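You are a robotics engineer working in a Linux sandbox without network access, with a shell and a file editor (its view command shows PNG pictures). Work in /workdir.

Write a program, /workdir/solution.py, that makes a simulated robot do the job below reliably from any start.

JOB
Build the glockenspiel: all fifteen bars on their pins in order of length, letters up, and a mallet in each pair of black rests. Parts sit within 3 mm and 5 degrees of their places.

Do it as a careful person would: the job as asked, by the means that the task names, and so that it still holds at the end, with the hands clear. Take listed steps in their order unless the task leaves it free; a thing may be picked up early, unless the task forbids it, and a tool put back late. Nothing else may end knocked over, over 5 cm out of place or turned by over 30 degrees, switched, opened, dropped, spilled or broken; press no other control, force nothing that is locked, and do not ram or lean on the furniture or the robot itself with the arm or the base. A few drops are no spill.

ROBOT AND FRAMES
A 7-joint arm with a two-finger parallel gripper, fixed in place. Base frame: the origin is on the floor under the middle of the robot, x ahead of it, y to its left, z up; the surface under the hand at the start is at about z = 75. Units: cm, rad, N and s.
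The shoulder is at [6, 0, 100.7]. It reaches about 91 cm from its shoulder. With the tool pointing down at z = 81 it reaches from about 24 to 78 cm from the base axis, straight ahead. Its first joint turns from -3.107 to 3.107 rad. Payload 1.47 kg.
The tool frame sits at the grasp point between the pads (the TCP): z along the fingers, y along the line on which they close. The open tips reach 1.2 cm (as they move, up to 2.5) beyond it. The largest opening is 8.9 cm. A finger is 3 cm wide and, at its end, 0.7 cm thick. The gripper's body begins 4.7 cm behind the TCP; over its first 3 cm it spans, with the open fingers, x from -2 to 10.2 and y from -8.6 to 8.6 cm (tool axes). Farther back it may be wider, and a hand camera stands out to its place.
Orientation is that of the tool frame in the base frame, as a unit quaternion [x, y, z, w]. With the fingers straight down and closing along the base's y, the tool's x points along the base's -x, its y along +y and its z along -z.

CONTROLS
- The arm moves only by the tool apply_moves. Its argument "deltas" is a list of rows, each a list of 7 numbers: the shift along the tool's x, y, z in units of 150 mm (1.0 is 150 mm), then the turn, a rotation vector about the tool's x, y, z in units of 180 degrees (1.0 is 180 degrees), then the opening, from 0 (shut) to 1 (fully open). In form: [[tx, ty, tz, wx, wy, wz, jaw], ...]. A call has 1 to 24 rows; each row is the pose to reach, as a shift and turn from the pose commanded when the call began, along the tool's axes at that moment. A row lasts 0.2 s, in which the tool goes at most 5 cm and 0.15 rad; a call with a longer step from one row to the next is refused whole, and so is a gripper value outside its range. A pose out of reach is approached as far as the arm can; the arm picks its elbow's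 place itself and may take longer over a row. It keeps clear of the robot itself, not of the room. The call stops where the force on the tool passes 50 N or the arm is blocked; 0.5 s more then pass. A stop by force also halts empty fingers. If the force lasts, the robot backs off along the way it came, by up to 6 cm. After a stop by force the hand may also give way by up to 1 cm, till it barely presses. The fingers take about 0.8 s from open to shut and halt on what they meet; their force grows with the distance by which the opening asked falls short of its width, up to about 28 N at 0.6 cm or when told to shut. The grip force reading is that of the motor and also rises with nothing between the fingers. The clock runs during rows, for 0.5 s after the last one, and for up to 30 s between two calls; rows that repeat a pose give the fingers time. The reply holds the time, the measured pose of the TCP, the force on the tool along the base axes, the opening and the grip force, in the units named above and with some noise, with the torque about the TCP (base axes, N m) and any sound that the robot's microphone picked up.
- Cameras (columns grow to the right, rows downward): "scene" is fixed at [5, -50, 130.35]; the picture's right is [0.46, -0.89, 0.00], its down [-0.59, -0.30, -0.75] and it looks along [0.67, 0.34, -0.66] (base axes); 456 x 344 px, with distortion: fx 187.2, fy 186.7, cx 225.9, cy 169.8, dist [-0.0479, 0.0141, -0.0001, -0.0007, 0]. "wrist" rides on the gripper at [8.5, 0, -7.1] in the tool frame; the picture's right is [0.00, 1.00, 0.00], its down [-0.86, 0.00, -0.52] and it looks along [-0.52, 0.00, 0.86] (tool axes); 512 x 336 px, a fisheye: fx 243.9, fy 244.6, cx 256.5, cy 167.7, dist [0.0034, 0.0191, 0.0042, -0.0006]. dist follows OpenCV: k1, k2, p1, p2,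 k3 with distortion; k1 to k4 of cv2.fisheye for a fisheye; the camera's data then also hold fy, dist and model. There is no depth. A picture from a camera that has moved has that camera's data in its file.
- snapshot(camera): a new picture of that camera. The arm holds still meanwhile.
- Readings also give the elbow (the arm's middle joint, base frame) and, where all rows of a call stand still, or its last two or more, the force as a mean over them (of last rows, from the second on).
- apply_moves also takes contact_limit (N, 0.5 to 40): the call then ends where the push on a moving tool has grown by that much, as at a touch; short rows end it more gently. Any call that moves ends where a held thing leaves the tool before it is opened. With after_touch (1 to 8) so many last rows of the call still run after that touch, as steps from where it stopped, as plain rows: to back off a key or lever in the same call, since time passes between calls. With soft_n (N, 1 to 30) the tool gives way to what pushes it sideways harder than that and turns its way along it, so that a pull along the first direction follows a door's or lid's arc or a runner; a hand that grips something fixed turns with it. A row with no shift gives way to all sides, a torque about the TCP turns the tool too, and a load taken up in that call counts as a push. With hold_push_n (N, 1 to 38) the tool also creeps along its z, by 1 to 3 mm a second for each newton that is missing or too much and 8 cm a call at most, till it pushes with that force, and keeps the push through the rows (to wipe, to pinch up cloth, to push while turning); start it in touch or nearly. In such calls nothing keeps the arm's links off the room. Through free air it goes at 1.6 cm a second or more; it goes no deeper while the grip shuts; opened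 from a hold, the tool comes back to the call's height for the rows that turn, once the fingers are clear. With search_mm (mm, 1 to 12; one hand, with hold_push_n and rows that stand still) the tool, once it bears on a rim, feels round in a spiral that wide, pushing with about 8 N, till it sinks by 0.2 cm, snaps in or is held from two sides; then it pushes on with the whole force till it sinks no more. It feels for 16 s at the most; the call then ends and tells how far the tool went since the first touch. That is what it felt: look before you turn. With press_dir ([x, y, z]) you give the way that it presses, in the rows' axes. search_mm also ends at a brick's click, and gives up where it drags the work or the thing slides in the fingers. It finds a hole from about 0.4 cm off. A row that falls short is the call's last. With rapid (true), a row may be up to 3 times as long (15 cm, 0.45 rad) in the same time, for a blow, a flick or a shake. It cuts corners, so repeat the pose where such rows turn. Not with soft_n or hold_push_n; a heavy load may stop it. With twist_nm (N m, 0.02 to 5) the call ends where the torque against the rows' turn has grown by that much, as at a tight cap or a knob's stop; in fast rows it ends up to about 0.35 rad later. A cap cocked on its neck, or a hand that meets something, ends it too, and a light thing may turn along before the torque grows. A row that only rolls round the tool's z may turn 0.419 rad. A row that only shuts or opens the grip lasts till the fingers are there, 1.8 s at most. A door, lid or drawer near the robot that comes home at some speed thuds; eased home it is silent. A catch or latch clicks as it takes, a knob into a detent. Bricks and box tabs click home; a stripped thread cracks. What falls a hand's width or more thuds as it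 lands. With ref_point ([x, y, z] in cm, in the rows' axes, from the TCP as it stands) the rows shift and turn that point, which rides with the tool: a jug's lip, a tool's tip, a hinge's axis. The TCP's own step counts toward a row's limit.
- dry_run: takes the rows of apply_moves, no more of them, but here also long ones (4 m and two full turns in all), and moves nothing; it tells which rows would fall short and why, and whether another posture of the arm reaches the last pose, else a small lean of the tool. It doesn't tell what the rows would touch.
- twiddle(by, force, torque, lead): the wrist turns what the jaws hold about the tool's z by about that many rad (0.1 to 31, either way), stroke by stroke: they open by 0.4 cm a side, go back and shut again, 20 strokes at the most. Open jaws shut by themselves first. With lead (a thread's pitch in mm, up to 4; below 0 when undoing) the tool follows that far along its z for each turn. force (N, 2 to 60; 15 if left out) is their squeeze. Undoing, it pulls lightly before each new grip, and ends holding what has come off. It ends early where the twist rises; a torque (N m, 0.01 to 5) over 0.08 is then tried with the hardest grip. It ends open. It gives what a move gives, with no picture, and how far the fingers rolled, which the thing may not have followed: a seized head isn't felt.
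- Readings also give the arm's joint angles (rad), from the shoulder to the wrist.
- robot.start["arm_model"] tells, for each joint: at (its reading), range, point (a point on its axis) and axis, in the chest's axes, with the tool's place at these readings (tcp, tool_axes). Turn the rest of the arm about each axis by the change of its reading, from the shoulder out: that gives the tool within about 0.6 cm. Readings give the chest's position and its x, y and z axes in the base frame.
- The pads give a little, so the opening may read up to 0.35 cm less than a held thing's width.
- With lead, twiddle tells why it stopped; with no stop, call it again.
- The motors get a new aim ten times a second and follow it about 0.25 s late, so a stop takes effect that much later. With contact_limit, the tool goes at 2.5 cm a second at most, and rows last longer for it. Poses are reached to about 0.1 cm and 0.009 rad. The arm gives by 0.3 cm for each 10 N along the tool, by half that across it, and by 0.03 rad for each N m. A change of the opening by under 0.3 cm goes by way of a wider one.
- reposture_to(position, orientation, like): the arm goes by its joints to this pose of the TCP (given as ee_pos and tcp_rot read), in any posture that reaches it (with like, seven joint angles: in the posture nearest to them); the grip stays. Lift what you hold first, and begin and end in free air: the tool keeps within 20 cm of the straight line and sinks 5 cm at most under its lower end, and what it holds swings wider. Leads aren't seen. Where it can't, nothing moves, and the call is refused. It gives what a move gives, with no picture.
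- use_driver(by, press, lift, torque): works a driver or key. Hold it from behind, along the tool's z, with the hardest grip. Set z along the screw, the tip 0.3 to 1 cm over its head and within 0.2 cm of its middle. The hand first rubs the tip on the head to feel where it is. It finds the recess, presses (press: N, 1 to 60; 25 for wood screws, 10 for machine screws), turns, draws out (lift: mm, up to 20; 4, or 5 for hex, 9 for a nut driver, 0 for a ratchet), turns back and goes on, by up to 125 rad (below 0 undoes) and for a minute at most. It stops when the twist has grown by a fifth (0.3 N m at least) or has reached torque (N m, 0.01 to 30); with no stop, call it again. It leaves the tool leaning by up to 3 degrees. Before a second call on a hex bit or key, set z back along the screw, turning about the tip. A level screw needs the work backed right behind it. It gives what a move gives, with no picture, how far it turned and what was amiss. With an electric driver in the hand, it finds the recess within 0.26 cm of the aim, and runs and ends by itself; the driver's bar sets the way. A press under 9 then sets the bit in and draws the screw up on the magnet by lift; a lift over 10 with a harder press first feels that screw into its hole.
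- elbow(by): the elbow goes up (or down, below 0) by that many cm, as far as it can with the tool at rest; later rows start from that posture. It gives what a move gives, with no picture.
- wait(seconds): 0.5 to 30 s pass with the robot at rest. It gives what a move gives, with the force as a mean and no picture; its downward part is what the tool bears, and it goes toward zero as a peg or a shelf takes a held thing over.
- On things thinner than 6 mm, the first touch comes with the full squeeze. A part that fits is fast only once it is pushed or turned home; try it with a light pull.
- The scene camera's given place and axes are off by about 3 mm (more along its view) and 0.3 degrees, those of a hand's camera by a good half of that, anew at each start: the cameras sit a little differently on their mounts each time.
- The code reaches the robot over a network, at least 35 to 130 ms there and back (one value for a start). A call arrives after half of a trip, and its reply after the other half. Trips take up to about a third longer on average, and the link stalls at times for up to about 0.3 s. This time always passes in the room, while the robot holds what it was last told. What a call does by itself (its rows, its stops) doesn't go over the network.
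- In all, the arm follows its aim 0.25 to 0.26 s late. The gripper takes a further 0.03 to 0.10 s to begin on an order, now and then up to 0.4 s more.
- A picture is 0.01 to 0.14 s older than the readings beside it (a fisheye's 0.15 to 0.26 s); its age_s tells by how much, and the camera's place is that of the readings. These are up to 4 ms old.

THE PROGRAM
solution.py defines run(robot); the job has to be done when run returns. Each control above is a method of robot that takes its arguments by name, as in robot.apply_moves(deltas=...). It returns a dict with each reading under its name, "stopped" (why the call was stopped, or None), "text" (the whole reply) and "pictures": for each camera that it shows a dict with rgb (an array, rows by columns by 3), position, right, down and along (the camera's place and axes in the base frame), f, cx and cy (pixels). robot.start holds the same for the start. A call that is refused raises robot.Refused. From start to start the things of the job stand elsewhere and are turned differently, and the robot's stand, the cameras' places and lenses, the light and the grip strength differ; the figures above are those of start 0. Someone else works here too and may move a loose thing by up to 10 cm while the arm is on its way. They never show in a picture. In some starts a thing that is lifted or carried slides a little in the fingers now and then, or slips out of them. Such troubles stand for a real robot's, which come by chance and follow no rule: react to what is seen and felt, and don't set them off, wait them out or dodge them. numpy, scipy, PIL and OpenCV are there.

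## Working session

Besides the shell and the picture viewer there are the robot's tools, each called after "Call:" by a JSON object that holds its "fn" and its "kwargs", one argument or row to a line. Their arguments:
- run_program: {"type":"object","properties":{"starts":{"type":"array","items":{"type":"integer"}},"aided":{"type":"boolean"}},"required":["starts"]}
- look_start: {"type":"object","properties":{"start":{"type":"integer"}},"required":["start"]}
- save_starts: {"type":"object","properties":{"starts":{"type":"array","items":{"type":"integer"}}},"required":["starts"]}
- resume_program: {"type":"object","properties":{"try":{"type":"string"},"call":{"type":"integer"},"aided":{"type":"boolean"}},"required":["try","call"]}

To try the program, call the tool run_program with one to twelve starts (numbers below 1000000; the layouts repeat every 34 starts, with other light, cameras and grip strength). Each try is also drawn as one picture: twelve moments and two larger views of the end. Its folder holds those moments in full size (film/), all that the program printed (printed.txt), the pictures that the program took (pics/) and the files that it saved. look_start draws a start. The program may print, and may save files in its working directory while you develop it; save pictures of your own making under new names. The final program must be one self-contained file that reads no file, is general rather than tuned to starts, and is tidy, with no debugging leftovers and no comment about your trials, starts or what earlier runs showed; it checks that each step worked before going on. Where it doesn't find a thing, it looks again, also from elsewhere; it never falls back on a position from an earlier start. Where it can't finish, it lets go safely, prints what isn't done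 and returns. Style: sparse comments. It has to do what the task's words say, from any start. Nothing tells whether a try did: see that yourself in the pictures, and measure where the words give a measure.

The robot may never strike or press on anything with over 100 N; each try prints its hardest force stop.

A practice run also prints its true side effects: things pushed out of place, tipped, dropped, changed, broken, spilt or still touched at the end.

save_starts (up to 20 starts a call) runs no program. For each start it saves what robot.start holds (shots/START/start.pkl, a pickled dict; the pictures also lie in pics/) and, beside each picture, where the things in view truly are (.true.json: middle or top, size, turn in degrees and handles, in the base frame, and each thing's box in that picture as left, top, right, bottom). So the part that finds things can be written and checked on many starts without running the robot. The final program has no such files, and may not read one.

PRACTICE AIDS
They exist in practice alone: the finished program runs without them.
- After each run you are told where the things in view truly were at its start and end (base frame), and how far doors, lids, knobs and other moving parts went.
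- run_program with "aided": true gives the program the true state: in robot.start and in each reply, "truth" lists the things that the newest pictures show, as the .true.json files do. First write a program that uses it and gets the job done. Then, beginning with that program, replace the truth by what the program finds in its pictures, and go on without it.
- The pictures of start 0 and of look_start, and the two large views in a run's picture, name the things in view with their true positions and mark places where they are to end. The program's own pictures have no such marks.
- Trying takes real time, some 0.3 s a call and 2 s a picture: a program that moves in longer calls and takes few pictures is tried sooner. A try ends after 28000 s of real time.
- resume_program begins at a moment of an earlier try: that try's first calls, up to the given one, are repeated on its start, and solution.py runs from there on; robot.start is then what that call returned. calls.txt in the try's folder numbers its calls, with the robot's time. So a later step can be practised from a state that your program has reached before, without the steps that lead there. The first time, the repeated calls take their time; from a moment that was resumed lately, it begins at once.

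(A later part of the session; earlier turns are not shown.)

View /workdir/v/o.png

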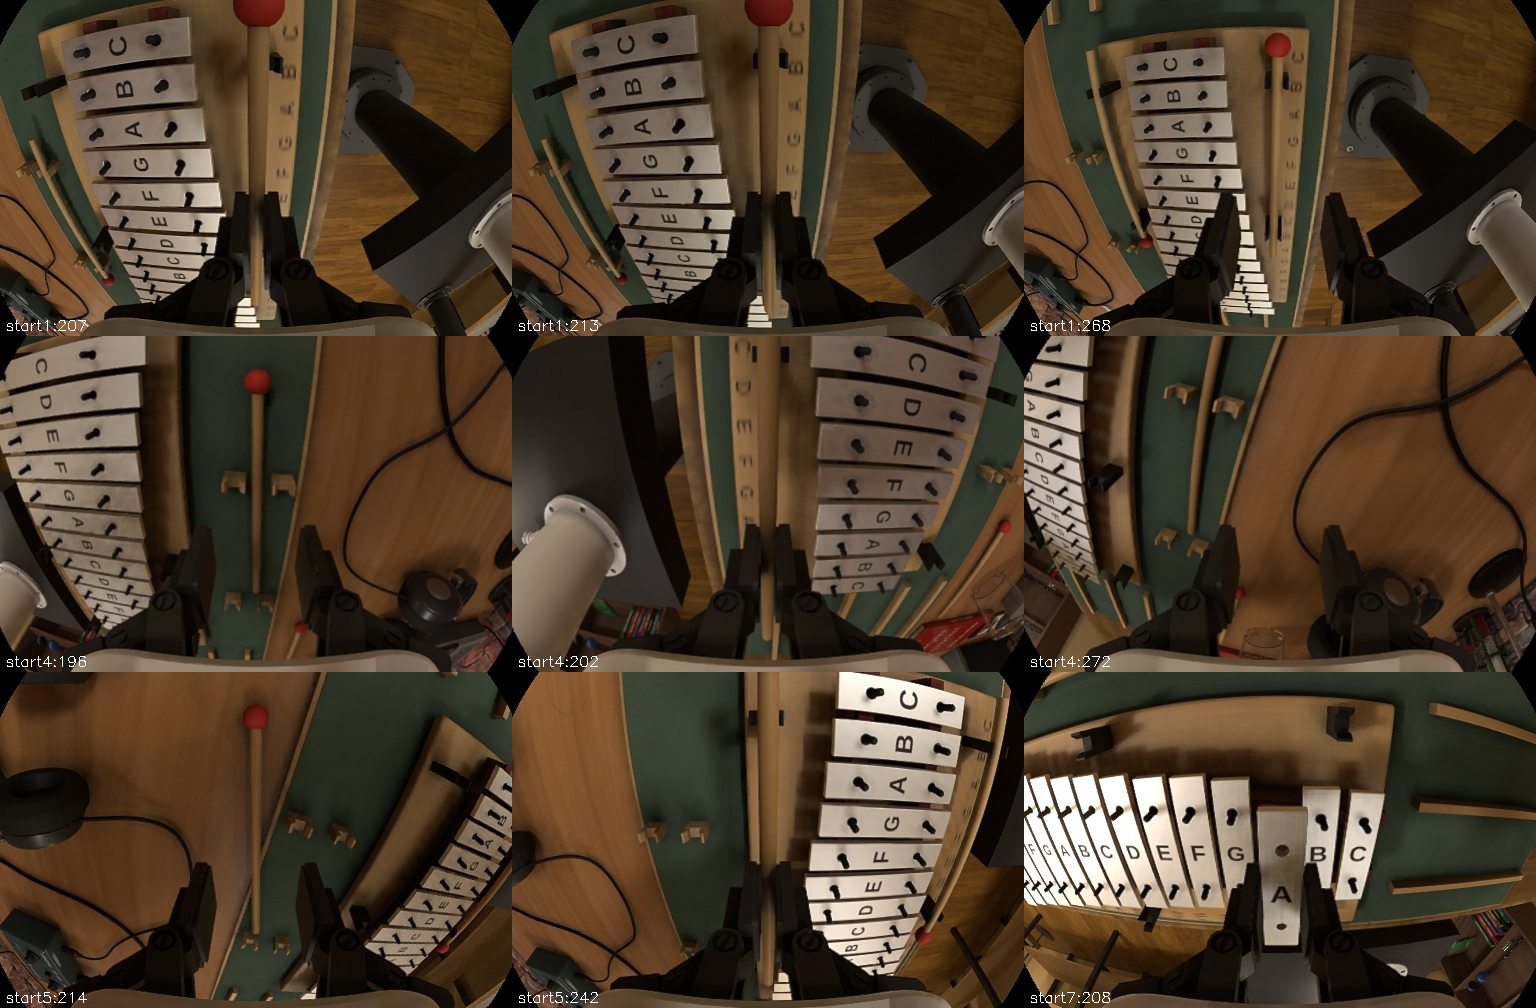

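```bash
cd /workdir; ls; wc -l src/*; cat src/a_head.py src/b_view.py src/c_parts.py
```

```text
cam0.py
dev.py
fit0.py
geo.pkl
geo2.pkl
lib0.py
lib1.py
mk.py
pics
rep.py
runs
shots
show.py
solution.py
src
start0
t1.py
t10.py
t2.py
t3.py
t4.py
t5.py
t6.py
t7.py
t8.py
t9.py
v
x1.py
x2.py
   68 src/a_head.py
  104 src/b_view.py
  167 src/c_parts.py
  192 src/d_find.py
  119 src/e_hand.py
  350 src/f_job.py
   50 src/z_dev.py
 1050 total
"""Builds the glockenspiel, guided by the wrist camera. Units: cm, rad, N."""
import itertools

import cv2
import numpy as np
from scipy.spatial.transform import Rotation

SHOULDER = np.array([6.0, 0.0, 100.7])
ARM_SPAN, WRIST_BACK, WRIST_SIDE = 64.9, 24.7, 7.6
TIP, FINGER_HALF, FINGER_THICK = 2.47, 1.5, 0.9
CAMERA = np.array([8.5, 0.0, -7.1])
DESK_Z = 75.0

SEMITONES = np.array([0, 2, 4, 5, 7, 9, 11, 12, 14, 16, 17, 19, 21, 23, 24])
LENGTHS = 16.0 * 2.0 ** (-SEMITONES / 24)
LETTERS = "CDEFGAB"
STROKES = {"C": "86 68 38 17 05 03 11 30 60 82", "D": "10 18 58 77 85 83 71 50 10",
           "E": "88 18 14 74 14 10 80", "F": "88 18 14 74 14 10", "A": "00 48 62 22 62 80",
           "G": "86 68 38 17 05 03 11 30 60 81 84 54", "B": "10 18 68 77 75 64 14 64 83 81 60 10"}
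NOTES = range(len(LENGTHS))
BAR_HALF, BAR_THICK, HOLE_R = 1.0, 0.5, 0.3

# Heights are over the frame's underside, which lies on the tray's mat.
TRAY, RACK, BOARD, FELT, PIN_TOP = 0.8, 1.2, 1.6, 3.8, 5.4
PIN_R, PIN_PITCH = 0.2, 2.45
REST_X, REST_Y, REST_FLOOR, REST_TOP = 7.6, (-0.5, -15.5), 3.75, 4.6
REST_HALF = np.array([0.84, 0.39])
HEAD_R, SHAFT_R, SHAFT_LENGTH, HEAD_TO_MIDDLE = 0.9, 0.4, 21.1, 10.1

X, Y, Z = np.eye(3)


def unit(v):
    return v / (np.linalg.norm(v, axis=-1, keepdims=True) + 1e-12)


def turn(vector):
    return Rotation.from_rotvec(vector).as_matrix()


def heading(v):
    return np.arctan2(v[1], v[0])


def level(angle):
    return np.array([np.cos(angle), np.sin(angle), 0.0])


def wrap(angle):
    return (angle + np.pi) % (2 * np.pi) - np.pi


def ramp(value, low, high):
    return np.clip((value - low) / (high - low), 0, 1)


def lattice(*axes):
    return np.array(list(itertools.product(*axes)), float)


def pin_offset(note):
    return 0.276 * (16.0 - 8.0 * note / 14)


def bar_length(note):
    extended = np.r_[LENGTHS[0] + 2.7, LENGTHS, LENGTHS[-1] - 1.2]
    return np.interp(note, np.r_[-3, NOTES, 17], extended)


class View:
    """A wrist picture, with the camera's pose corrected by its mounting error."""

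    def __init__(self, picture, tcp, axes, opening, mount):
        self.tcp, self.axes = tcp, axes
        self.focal = np.array([picture["f"], picture["fy"]])
        self.centre = np.array([picture["cx"], picture["cy"]])
        self.lens = np.r_[np.asarray(picture["dist"])[::-1], 1.0]
        given = np.array([picture["right"], picture["down"], picture["along"]]).T
        self.given = np.array(picture["position"], float), Rotation.from_matrix(given).as_matrix()
        self.remount(mount)
        self.clear = np.ones(picture["rgb"].shape[:2], np.float32)
        self.mask_hand(opening)
        self.classify(np.asarray(picture["rgb"], np.float32))

    def remount(self, mount):
        position, axes = self.given
        self.eye, self.R = position + axes @ mount[:3], axes @ turn(mount[3:])

    def project(self, points):
        q = (points - self.eye) @ self.R
        r = np.hypot(q[..., 0], q[..., 1]) + 1e-9
        angle = np.minimum(np.arctan2(r, q[..., 2]), 1.6)
        scale = angle * np.polyval(self.lens, angle ** 2) / r
        return q[..., :2] * scale[..., None] * self.focal + self.centre

    def sample(self, image, pixels):
        shape = pixels.shape[:-1]
        grid = pixels.reshape(shape[0], -1, 2).astype(np.float32)
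        return cv2.remap(image, grid, None, cv2.INTER_LINEAR).reshape(shape + image.shape[2:])

    def at(self, image, points):
        return self.sample(image, self.project(points))

    def hull(self, points):
        return cv2.convexHull(np.round(self.project(points)).astype(np.int32))

    def block(self, points):
        hull = self.hull(points)
        cv2.fillConvexPoly(self.clear, hull, 0)
        cv2.polylines(self.clear, [hull], True, 0, 3)

    def mask_hand(self, opening):
        rows, columns = np.indices(self.clear.shape)
        self.clear[np.hypot(columns - self.centre[0], rows - self.centre[1]) > 1.1 * self.focal[0]] = 0
        self.clear[:2], self.clear[-2:], self.clear[:, :2], self.clear[:, -2:] = 0, 0, 0, 0
        inner, tip = opening / 2, min(TIP, 3.7 - 0.28 * opening)
        boxes = [lattice((-2.2, 2.2), np.linspace(-5.3, 5.3, 7), (-4.7, -6.0))]
        for side in (-1, 1):
            boxes.append(lattice((-1.5, 1.5), side * (inner + np.array([0, 1.0])), (tip, tip - 4.5)))
            boxes.append(lattice((-1.6, 1.6), side * (inner + np.array([0.2, 1.9])), (tip - 3.2, tip - 7)))
            boxes.append(lattice((-1.4, 1.4), side * np.linspace(inner + 1, inner + 5.5, 4), (tip - 5.4, -6)))
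        for box in boxes:
            self.block(self.tcp + box @ self.axes.T)

    def classify(self, rgb):
        """Scores each pixel for each material, with the green mat as the colour reference."""
        rgb = cv2.GaussianBlur(rgb, (0, 0), 0.6)
        log = np.log(rgb + 4)
        green = (log[..., 0] < log[..., 1]) & (log[..., 2] < log[..., 1] - 0.1) & (rgb[..., 1] > 28)
        green &= self.clear > 0
        if green.sum() > 1500:
            rgb = rgb * np.clip(np.array([48, 55, 43]) / np.median(rgb[green], axis=0), 0.55, 1.6)
            rgb = rgb.astype(np.float32)
            log = np.log(rgb + 4)
        r, b, g = log[..., 0] - log[..., 1], log[..., 2] - log[..., 1], rgb[..., 1]
        self.light = rgb[..., 0].copy()
        self.shine = rgb @ np.float32([-0.5, 0.3, 1.0])
        self.straw = rgb @ np.float32([-0.25, 1.25, -0.3])
        self.blush = rgb @ np.float32([1.0, -1.3, 0.0])
        self.metal = ramp(b - r, -0.55, -0.37) * ramp(g, 62, 85) * ramp(r, -0.14, -0.06)
        self.wood = ramp(r, 0.08, 0.18) * ramp(r, 0.46, 0.36) * ramp(b - r, -0.4, -0.52) * ramp(g, 45, 70)
        self.mat = ramp(r, 0.05, -0.05) * ramp(b, -0.05, -0.15) * ramp(g, 110, 85)
        self.felt = ramp(r, 0.5, 0.75) * ramp(b, -0.3, -0.1)
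        self.black = ramp(rgb.max(axis=2), 52, 34)
        self.red = ramp(r, 0.75, 1.05) * ramp(rgb[..., 0], 50, 80) * ramp(b, -0.55, -0.4)

    def edges(self, part, span):
        """Seeks each point of the part's outline across its edge, up to span pixels off."""
        points, along, outward, group, shown = part.outline(part.local(self.eye))
        pixels = self.project(part.world(points))
        tangent = unit(self.project(part.world(points + 0.01 * along)) - pixels)
        normal = tangent[:, ::-1] * [1, -1]
        outside = self.project(part.world(points + 0.01 * outward)) - pixels
        normal *= np.sign((outside * normal).sum(axis=1))[:, None]
        offsets = np.arange(-span - 1.5, span + 1.6, 0.5)
        line = pixels[:, None] + offsets[:, None] * normal[:, None]
        profile = np.zeros(line.shape[:2])
        for index, image in enumerate(part.contrast(self)):
            rows = group == index
            for shift in (-0.8, 0, 0.8):
                profile[rows] += self.sample(image, line[rows] + shift * tangent[rows, None]) / 3
        fall = profile[:, :-4] - profile[:, 4:]
        offsets = offsets[2:-2]
        peak = (fall[:, 1:-1] >= fall[:, :-2]) & (fall[:, 1:-1] > fall[:, 2:])
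        merit = peak * np.sqrt(np.maximum(fall[:, 1:-1], 0)) * np.exp(-0.7 * (offsets[1:-1] / span) ** 2)
        k = merit.argmax(axis=1) + 1
        before, top, after = (fall[np.arange(len(k)), k + d] for d in (-1, 0, 1))
        offset = offsets[k] + 0.25 * np.clip((before - after) / (before - 2 * top + after - 1e-9), -1, 1)
        shown = shown & (self.sample(self.clear, pixels) > 0.99)
        weight = shown * (merit.max(axis=1) > 0) * ramp(top, 4, 16)
        return pixels + offset[:, None] * normal, normal, weight, offset, group, shown


class Part:
    """A rigid part. Subclasses give its outline in groups, each brighter inside in one image."""

    def __init__(self, p, R, note=0.0):
        self.p, self.R, self.note = np.array(p, float), R, note

    def world(self, points):
        return points @ self.R.T + self.p

    def local(self, points):
        return (points - self.p) @ self.R

    def moved(self, step):
        return type(self)(self.world(step[:3]), self.R @ turn(step[3:6]), self.note + step[6])

    def carried(self, shift, rotation):
        return type(self)(rotation @ self.p + shift, rotation @ self.R, self.note)

    @staticmethod
    def join(*groups):
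        """Stacks (group number, points, tangents, outward normals, shown) into one outline."""
        columns = [[], [], [], [], []]
        for number, points, along, outward, shown in groups:
            values = (points, along + 0 * points, outward + 0 * points,
                      np.full(len(points), number), np.ones(len(points), bool) & shown)
            for column, value in zip(columns, values):
                column.append(value)
        return [np.concatenate(column) for column in columns]


class Bar(Part):
    """Origin in the middle of the top face, x along the bar."""

    @property
    def half(self):
        return bar_length(self.note) / 2

    def hull(self, margin=0.0):
        reach = self.half + margin
        return self.world(lattice(np.linspace(-reach, reach, 9),
                                  (-BAR_HALF - margin, BAR_HALF + margin), (0, -BAR_THICK)))

    def contrast(self, view):
        return [view.shine] * 4

    def fitness(self, view):
        sides, *ends, holes = np.nan_to_num(support(self, [view]))
        return 0.25 * sides + 0.25 * max(ends) + 0.5 * holes

    def outline(self, eye):
        along = np.linspace(-1, 1, 18)[:, None] * (self.half - 0.3) * X
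        across = np.linspace(-0.7, 0.7, 7)[:, None] * Y
        ring = np.array([level(a) for a in np.arange(12) * np.pi / 6])
        groups = []
        for side in (-1, 1):
            groups += [(0, along + side * BAR_HALF * Y, X, side * Y, True),
                       (1 + (side > 0), across + side * self.half * X, Y, side * X, True),
                       (3, side * pin_offset(self.note) * X + HOLE_R * ring, np.cross(Z, ring), -ring, True)]
        return self.join(*groups)


class Frame(Part):
    """Origin under the middle of the pins, y toward the long bars, x away from the letters."""

    PINS = np.array([[side * pin_offset(n), (7 - n) * PIN_PITCH, PIN_TOP - PIN_R]
                     for n in NOTES for side in (-1, 1)])
    RESTS = lattice((-REST_X, REST_X), REST_Y, (0,))

    def seat(self, note):
        return Bar(self.world(np.array([0, (7 - note) * PIN_PITCH, FELT + BAR_THICK])), self.R, note)

    def cradle(self, side):
        return self.world(np.array([side * REST_X, np.mean(REST_Y), REST_FLOOR + SHAFT_R]))

    def contrast(self, view):
        return [-view.light] * 2

    def outline(self, eye):
        sight = unit(self.PINS - eye)
        aside = unit(np.cross(sight, Z))
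        above = np.cross(aside, sight)
        near = np.linalg.norm(self.PINS - eye, axis=1) < 2.2 * eye[2]
        groups = []
        for side, drop in itertools.product((-1, 1), (0.15, 0.55)):
            groups.append((0, self.PINS + side * PIN_R * aside - drop * Z, Z, side * aside, near))
        for angle in (-0.7, 0, 0.7):
            outward = np.cos(angle) * above + np.sin(angle) * aside
            groups.append((0, self.PINS + PIN_R * outward, np.cross(sight, outward), outward, near))
        posts = np.repeat(self.RESTS, 5, axis=0) + np.tile(np.linspace(2.4, REST_TOP - 0.3, 5), 4)[:, None] * Z
        for corner in lattice((-1, 1), (-1, 1), (0,)):
            points = posts + corner * np.r_[REST_HALF, 0]
            facing = ((eye - points) * corner > 0).sum(axis=1)
            near = np.linalg.norm(points - eye, axis=1) < 2.2 * eye[2]
            groups.append((1, points, Z, corner, near & (facing == 1)))
        return self.join(*groups)


class Mallet(Part):
    """Origin in the middle of the head, x from the handle toward the head."""

    def hull(self, margin=0.0):
        reach = HEAD_R + margin
        return self.world(lattice(np.linspace(-SHAFT_LENGTH, reach, 12), (-reach, reach), (-SHAFT_R, SHAFT_R)))

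    def contrast(self, view):
        return [view.blush, view.straw]

    def fitness(self, view):
        return np.nan_to_num(support(self, [view])[0])

    def outline(self, eye):
        sight = unit(-eye)
        aside = unit(np.cross(X, sight))
        ahead = np.cross(sight, aside)
        angles = np.linspace(-2.3, 2.3, 20)[:, None]
        outward = np.cos(angles) * ahead + np.sin(angles) * aside
        shaft = np.linspace(-SHAFT_LENGTH + 0.5, -1.5, 30)[:, None] * X
        return self.join((0, HEAD_R * outward, np.cross(sight, outward), outward, True),
                         (1, shaft + SHAFT_R * aside, X, aside, True),
                         (1, shaft - SHAFT_R * aside, X, -aside, True))


def fit(part, views, freedom, spans=(6, 4, 2.5, 2), mount=None):
    """Lays the part's outline on the pictures' edges.

    freedom: how far the part may plausibly be off in shift, turn (own axes) and note.
    With mount given, the camera's mounting error is fitted too, in place.
    """
    freedom = np.r_[freedom, np.zeros(6) if mount is None else [0.3] * 3 + [0.006] * 3]
    free = np.flatnonzero(freedom)
    step = np.r_[np.zeros(7), np.zeros(6) if mount is None else mount]

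    def misfit(step, found):
        trial, errors = part.moved(step), []
        for view, (pixels, normal, *_) in zip(views, found):
            if mount is not None:
                view.remount(step[7:])
            points = trial.world(trial.outline(trial.local(view.eye))[0])
            errors.append(((view.project(points) - pixels) * normal).sum(axis=1))
        return np.concatenate(errors)

    for span in spans:
        found = [view.edges(part.moved(step), span) for view in views]
        weight = np.concatenate([edges[2] for edges in found])
        error = misfit(step, found)
        slope = np.array([misfit(step + 1e-4 * np.eye(13)[k], found) - error for k in free]).T / 1e-4
        change = np.zeros(len(free))
        for scale in np.geomspace(span, span / 4, 5):
            trust = weight / (1 + ((error + slope @ change) / scale) ** 2) ** 2
            stiffness = np.diag(freedom[free] ** -2.0)
            change = -np.linalg.solve(slope.T @ (trust[:, None] * slope) + stiffness,
                                      slope.T @ (trust * error) + stiffness @ step[free])
        step[free] += change
        misfit(step, found)
    if mount is not None:
        mount[:] = step[7:]
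    return part.moved(step)


def support(part, views):
    """For each group of the outline, the share that lies on edges; nan where too little is in sight."""
    _, _, weight, offset, group, shown = (np.concatenate(c) for c in zip(*(v.edges(part, 2) for v in views)))
    good = (weight > 0.15) & (np.abs(offset) < 1.3)
    return np.array([good[rows].mean() if rows.sum() >= 4 else np.nan
                     for rows in (shown & (group == g) for g in range(group.max() + 1))])
```

```bash
cd /workdir; cat src/d_find.py src/e_hand.py
```

```text
def ground(centre, half, z, cell):
    """A square grid of points on a level plane; rows run along y, columns along x."""
    steps = np.arange(-half, half + cell / 2, cell)
    x, y = np.meshgrid(centre[0] + steps, centre[1] + steps)
    return np.dstack([x, y, np.full_like(x, z)])


def blend(views, image, points):
    """The mean of image(view) at the points, with the nearer views counting for more."""
    total, weights = 0, 1e-9
    for view in views:
        pixels = view.project(points)
        weight = view.sample(view.clear, pixels) * (30 / np.linalg.norm(points - view.eye, axis=-1)) ** 3
        total, weights = total + weight * view.sample(image(view), pixels), weights + weight
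    return (total / weights).astype(np.float32)


def at_height(eye, point, z):
    """Where the line of sight to the point passes through the heights z."""
    return eye + (point - eye) * ((np.asarray(z) - eye[2]) / (point[2] - eye[2]))[..., None]


def axes_along(direction):
    x = unit(direction)
    y = unit(np.cross(Z, x))
    return np.stack([x, y, np.cross(x, y)], axis=-1)


def find_frame(views, centre, half, yaws):
    """Matches the board, its rails and the mat around it; gives the score and the rough pose."""
    base, cell = DESK_Z + TRAY, 0.5
    layers = [(lambda v: v.wood, BOARD), (lambda v: np.maximum(v.felt, v.black) - v.wood, FELT),
              (lambda v: v.mat - v.wood, 0.5), (lambda v: v.black, FELT)]
    maps = [blend(views, image, ground(centre, half + 23, base + z, cell)) for image, z in layers]
    best = (-1, None)
    for yaw in yaws:
        x, y, _ = np.moveaxis(ground(0 * X, 23, 0, cell) @ turn(yaw * Z), 2, 0)
        edge = np.maximum(np.abs(x + 0.5) - 9.5, np.abs(y) - 19.5)
        rail = np.abs(np.abs(x) - pin_offset(7 - y / PIN_PITCH))
        rest = np.min([np.hypot(x - p[0], y - p[1]) for p in Frame.RESTS], axis=0)
        zones = [(edge < -0.3) & (rail > 1.8), (edge < -0.5) & (rail < 0.6), (edge > 0.4) & (edge < 1.4), rest < 0.7]
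        score = sum(share * cv2.matchTemplate(m, np.float32(zone / zone.sum()), cv2.TM_CCORR)
                    for m, zone, share in zip(maps, zones, (0.3, 0.3, 0.25, 0.15)))
        if score.max() > best[0]:
            place = ground(centre, half, base, cell).reshape(-1, 3)[score.argmax()]
            best = (score.max(), Frame(place, turn(yaw * Z)))
    return best


def metal_strips(view, known):
    """The two ends of each strip of metal in the picture that is about as long as a bar."""
    grid = ground(view.eye, 1.3 * (view.eye[2] - DESK_Z), DESK_Z + 2.5, 0.15)
    fresh = view.metal * view.clear
    for bar in known:
        cv2.fillConvexPoly(fresh, view.hull(bar.hull(0.15)), 0)
    contours, _ = cv2.findContours(np.uint8(view.at(fresh, grid) > 0.5), cv2.RETR_EXTERNAL, cv2.CHAIN_APPROX_NONE)
    steps = np.arange(-190, 191)[:, None] * 0.1
    for contour in contours:
        corners = cv2.approxPolyDP(contour, 2.0, True)[:, 0]
        corners = grid[corners[:, 1], corners[:, 0]]
        for a, b in zip(corners, np.roll(corners, -1, axis=0)):
            if np.linalg.norm(b - a) < 2.5:
                continue
            along = unit(b - a)
            inward = np.cross(along, Z)
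            line = (a + b) / 2 + inward + steps * along
            metal = view.at(view.metal, np.array([line - 0.6 * inward, line + 0.6 * inward])).max(axis=0) > 0.5
            metal[[0, -1]] = False
            ends = line[[190 - np.argmin(metal[190::-1]), 190 + np.argmin(metal[190:])]]
            if 7 < np.linalg.norm(ends[1] - ends[0]) < 21 and view.at(view.clear, ends).min() > 0.9:
                yield ends


def raise_bar(ends, eye, views):
    """Of the bars that look like this strip from eye, the one that suits all the views best."""
    heights = DESK_Z + np.arange(0.5, 8.5, 0.4)
    pairs = lattice(heights, heights)
    a, b = at_height(eye, ends[0], pairs[:, 0]), at_height(eye, ends[1], pairs[:, 1])
    length, axes = np.linalg.norm(b - a, axis=1), axes_along(b - a)
    rim = [(s, side, 0, side) for s in np.linspace(-0.9, 0.9, 8) for side in (-1, 1)]
    rim = np.array(rim + [(side, s, side, 0) for s in (-0.6, -0.2, 0.2, 0.6) for side in (-1, 1)])
    x, y = axes[:, None, :, 0], axes[:, None, :, 1]
    points = (a + b)[:, None] / 2 + rim[:, :1] * (b - a)[:, None] / 2 + rim[:, 1:2] * y
    outward = rim[:, 2:3] * x + rim[:, 3:] * y
    score = -0.01 * np.abs(pairs - DESK_Z - 2.5).sum(axis=1) - (length < 7.3) - (length > 16.8)
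    for view, gap in itertools.product(views, (0.2, 0.45)):
        if np.linalg.norm(ends.mean(axis=0) - view.eye) < 1.7 * (view.eye[2] - DESK_Z):
            inside, outside = (view.at(view.metal, points + side * gap * outward) for side in (-1, 1))
            score = score + (view.at(view.clear, points) * (inside - outside - 0.3)).mean(axis=1) / 2
    k = score.argmax()
    return Bar((a[k] + b[k]) / 2, axes[k], np.interp(-length[k], -LENGTHS, NOTES))


def near(part, views, limit=1.5):
    """The views that have the part well in sight."""
    return [v for v in views if v.at(v.clear, part.hull()).mean() > 0.3
            and np.linalg.norm(part.p - v.eye) < limit * (v.eye[2] - part.p[2])]


def is_bar(bar, views):
    sides, *ends, holes = support(bar, views)
    return sides > 0.45 and holes > 0.65 and np.nansum(ends) > 0.7 and -0.7 < bar.note < 14.7


def find_bars(views, known=()):
    found = []
    for view in views:
        for ends in metal_strips(view, known):
            if any(np.abs(bar.local(at_height(view.eye, ends.mean(axis=0), bar.p[2])))[:2].max() < 1.2
                   for bar in found):
                continue
            bar = raise_bar(ends, view.eye, views)
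            seen = near(bar, views)
            if seen:
                bar = fit(bar, seen, [1, 1, 0.7, 0.05, 0.1, 0.1, 1.5])
                if is_bar(bar, seen) and all(np.linalg.norm(bar.p - other.p) > 1 for other in [*found, *known]):
                    found.append(bar)
    return found


def glyph(letter):
    corners = np.array([[int(c) - 4 for c in pair] for pair in STROKES[letter].split()])
    image = np.zeros((141, 141), np.uint8)
    cv2.polylines(image, [np.int32(70 + corners * [10.5, -11.8])], False, 255, 20)
    return -np.float32(cv2.GaussianBlur(image, (0, 0), 7)[::5, ::5])


def read_bar(bar, view):
    """Names the bar by its size and letter and turns its x to the letter's top; also gives the likeness."""
    steps = np.arange(-16, 17) * -0.05
    patch = view.at(view.light, bar.world(lattice(steps, steps, (0,)))).reshape(33, 33)
    best = None
    for note, flipped in itertools.product(NOTES, (0, 1)):
        letter = np.rot90(glyph(LETTERS[note % 7]), 2 * flipped).copy()
        likeness = cv2.matchTemplate(patch, letter, cv2.TM_CCOEFF_NORMED).max()
        merit = likeness - 0.08 * (note - bar.note) ** 2
        if best is None or merit > best[0]:
            best = merit, Bar(bar.p, bar.R @ turn(flipped * np.pi * Z), note), likeness
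    return best[1:]


def red_balls(view):
    grid = ground(view.eye, 1.3 * (view.eye[2] - DESK_Z), DESK_Z + 2, 0.15)
    _, _, stats, centres = cv2.connectedComponentsWithStats(np.uint8(view.at(view.red * view.clear, grid) > 0.4))
    for (_, _, width, height, area), centre in zip(stats, centres):
        if 50 < area < 330 and area > 0.5 * max(width, height) ** 2:
            yield grid[0, 0] + 0.15 * np.r_[centre, 0]


def raise_mallet(ball, eye, views):
    """Finds the head's height, and from there the direction of a pale ridge as long as a shaft."""
    heads = at_height(eye, ball, DESK_Z + np.arange(0.7, 8.5, 0.15))
    ring = np.array([level(a) for a in np.arange(8) * np.pi / 4])
    inside, outside = (blend(views, lambda v: v.red, heads[:, None] + r * ring) for r in (0.7, 1.3))
    head = heads[((inside - outside).mean(axis=1) - 0.01 * heads[:, 2]).argmax()]
    rises = (head[2] - DESK_Z - np.arange(0.4, 7, 0.6)) / SHAFT_LENGTH
    axes = axes_along(np.array([level(a) + rise * Z for a, rise in lattice(np.radians(np.arange(360)), rises)]))
    shafts = head - np.linspace(2, SHAFT_LENGTH - 0.7, 20)[:, None] * axes[:, None, :, 0]
    middle, left, right = (blend(views, lambda v: v.straw, shafts + s * axes[:, None, :, 1]) for s in (0, -0.7, 0.7))
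    ridge = np.clip(middle - np.maximum(left, right), -3, 15)
    return Mallet(head, axes[ridge.mean(axis=1).argmax()])


def is_mallet(mallet, views):
    head, shaft = support(mallet, views)
    return head > 0.55 and shaft > 0.45


def find_mallets(views):
    found = []
    for view in views:
        for ball in red_balls(view):
            if any(np.linalg.norm(at_height(view.eye, ball, m.p[2]) - m.p) < 1.2 for m in found):
                continue
            seen = [v for v in views if np.linalg.norm(ball - v.eye) < 1.7 * (v.eye[2] - ball[2])]
            mallet = raise_mallet(ball, view.eye, seen or [view])
            seen = near(mallet, views)
            if seen:
                mallet = fit(mallet, seen, [1, 1, 0.5, 0, 0.04, 0.05, 0], spans=(4, 2.5, 2))
                if is_mallet(mallet, seen) and all(np.linalg.norm(mallet.p - m.p) > 1.2 for m in found):
                    found.append(mallet)
    return found


def clutter(view, centre, axes, opening):
    """How uneven the picture is where the fingers would come down on both sides of centre."""
    prints = [lattice(np.linspace(-1.9, 1.9, 16), side * (opening / 2 + np.linspace(-0.1, 1.1, 7)), (0,))
              for side in (-1, 1)]
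    shades = np.log(view.at(view.light, centre + np.array(prints) @ axes.T) + 10)
    return np.ptp(shades, axis=1).max()


def tool(yaw, lean=(0.0, 0.0)):
    """Tool axes with the camera's side toward yaw and the fingers leaning from straight down by lean."""
    return turn([lean[1], -lean[0], 0]) @ turn(yaw * Z) @ np.diag([1.0, -1, -1])


def azimuth(p):
    return heading(p - SHOULDER)


def coordinates(p, R):
    lean = unit(R[:2, 2]) * np.arccos(np.clip(-R[2, 2], -1, 1))
    yaw = heading(turn([-lean[1], lean[0], 0]) @ R[:, 0])
    return np.r_[p, azimuth(p) + wrap(yaw - azimuth(p)), lean]


def spare_reach(p, R):
    arm = p - WRIST_BACK * R[:, 2] - SHOULDER
    along = arm @ R[:, 2]
    return ARM_SPAN - np.hypot(along, np.linalg.norm(arm - along * R[:, 2]) - WRIST_SIDE)


def lowest_tip(p, R):
    return p[2] + TIP * R[2, 2] - FINGER_HALF * abs(R[2, 0])


class Setback(Exception):
    """A step has failed, and the scene must be looked at afresh."""


class Hand:
    """Moves the tool in the base frame and keeps track of the commanded pose."""

    def __init__(self, robot):
        self.robot, self.reply = robot, robot.start
        self.aim = coordinates(self.p, self.R)
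        self.jaw = 1.0
        self.mount = np.zeros(6)

    @property
    def p(self):
        return np.array(self.reply["ee_pos"], float)

    @property
    def R(self):
        return Rotation.from_quat(self.reply["tcp_rot"]).as_matrix()

    @property
    def opening(self):
        return self.reply["opening"]

    def raise_elbow(self, p):
        R = tool(azimuth(p))
        self.reply = self.robot.reposture_to(
            position=p.tolist(), orientation=Rotation.from_matrix(R).as_quat().tolist(),
            like=[azimuth(p), 0, 0, 1.9, 0, 1.4, 0])
        self.aim = coordinates(self.p, self.R) if self.reply["stopped"] else coordinates(p, R)

    @property
    def pose(self):
        return self.aim[:3], tool(self.aim[3], self.aim[4:])

    def follow(self, poses, opening=None, step=4.0, settle=0, **options):
        """Passes through the poses (position, axes); False if it was stopped on the way."""
        if opening is not None:
            self.jaw = min((opening + 0.15) / 9.4, 1.0) if opening else 0.0
        path = [self.aim]
        for p, R in poses:
            goal = coordinates(p, R)
            change = goal - path[-1]
            count = np.ceil(max(1, np.linalg.norm(change[:3]) / step, np.linalg.norm(change[3:]) / 0.135))
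            path += list(np.linspace(path[-1], goal, int(count) + 1)[1:])
        path = path[1:] + [path[-1]] * settle
        for first in range(0, len(path), 22):
            if not self.send(np.array(path[first:first + 22]), options):
                return False
        return True

    def travel(self, p, R, height, opening=None, settle=2):
        """Goes up to at least that height, across, and down to the pose."""
        here, axes = self.pose
        legs = [(np.r_[here[:2], height], axes)] if here[2] < height - 0.1 else []
        legs += [(np.r_[p[:2], height], R)] if p[2] < height - 0.1 else []
        if not self.follow(legs + [(p, R)], opening, settle=settle):
            raise Setback(self.reply["stopped"])

    def lower(self, p, R, force):
        """Goes down to the pose, the last bit slowly; False if it touched something first."""
        top = min(1.35, self.aim[2] - p[2])
        return self.follow([(p + h * Z, R) for h in np.linspace(top, 0, 10)], contact_limit=force)

    def rise(self, by):
        p, R = self.pose
        return self.follow([(p + by * Z, R)])

    def grip(self, opening):
        self.follow([self.pose], opening)

    def relative(self, part):
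        return part.carried(-self.R.T @ self.p, self.R.T)

    def send(self, path, options):
        axes = self.pose[1]
        turns = Rotation.from_matrix([axes.T @ tool(q[3], q[4:]) for q in path]).as_rotvec()
        rows = np.c_[(path[:, :3] - self.aim[:3]) @ axes / 15, turns / np.pi, np.full(len(path), self.jaw)]
        self.reply = self.robot.apply_moves(deltas=rows.tolist(), **options)
        if not self.reply["stopped"]:
            self.aim = path[-1]
            return True
        knots = np.vstack([self.aim, path])
        line = np.vstack([np.linspace(a, b, 100) for a, b in zip(knots, knots[1:])])
        gap = (line - coordinates(self.p, self.R)) * [1, 1, 1, 10, 10, 10]
        self.aim = line[np.linalg.norm(gap, axis=1).argmin()]
        return False

    def look(self):
        picture = self.robot.snapshot(camera="wrist")["pictures"]["wrist"]
        return View(picture, self.p, self.R, self.opening, self.mount)
```

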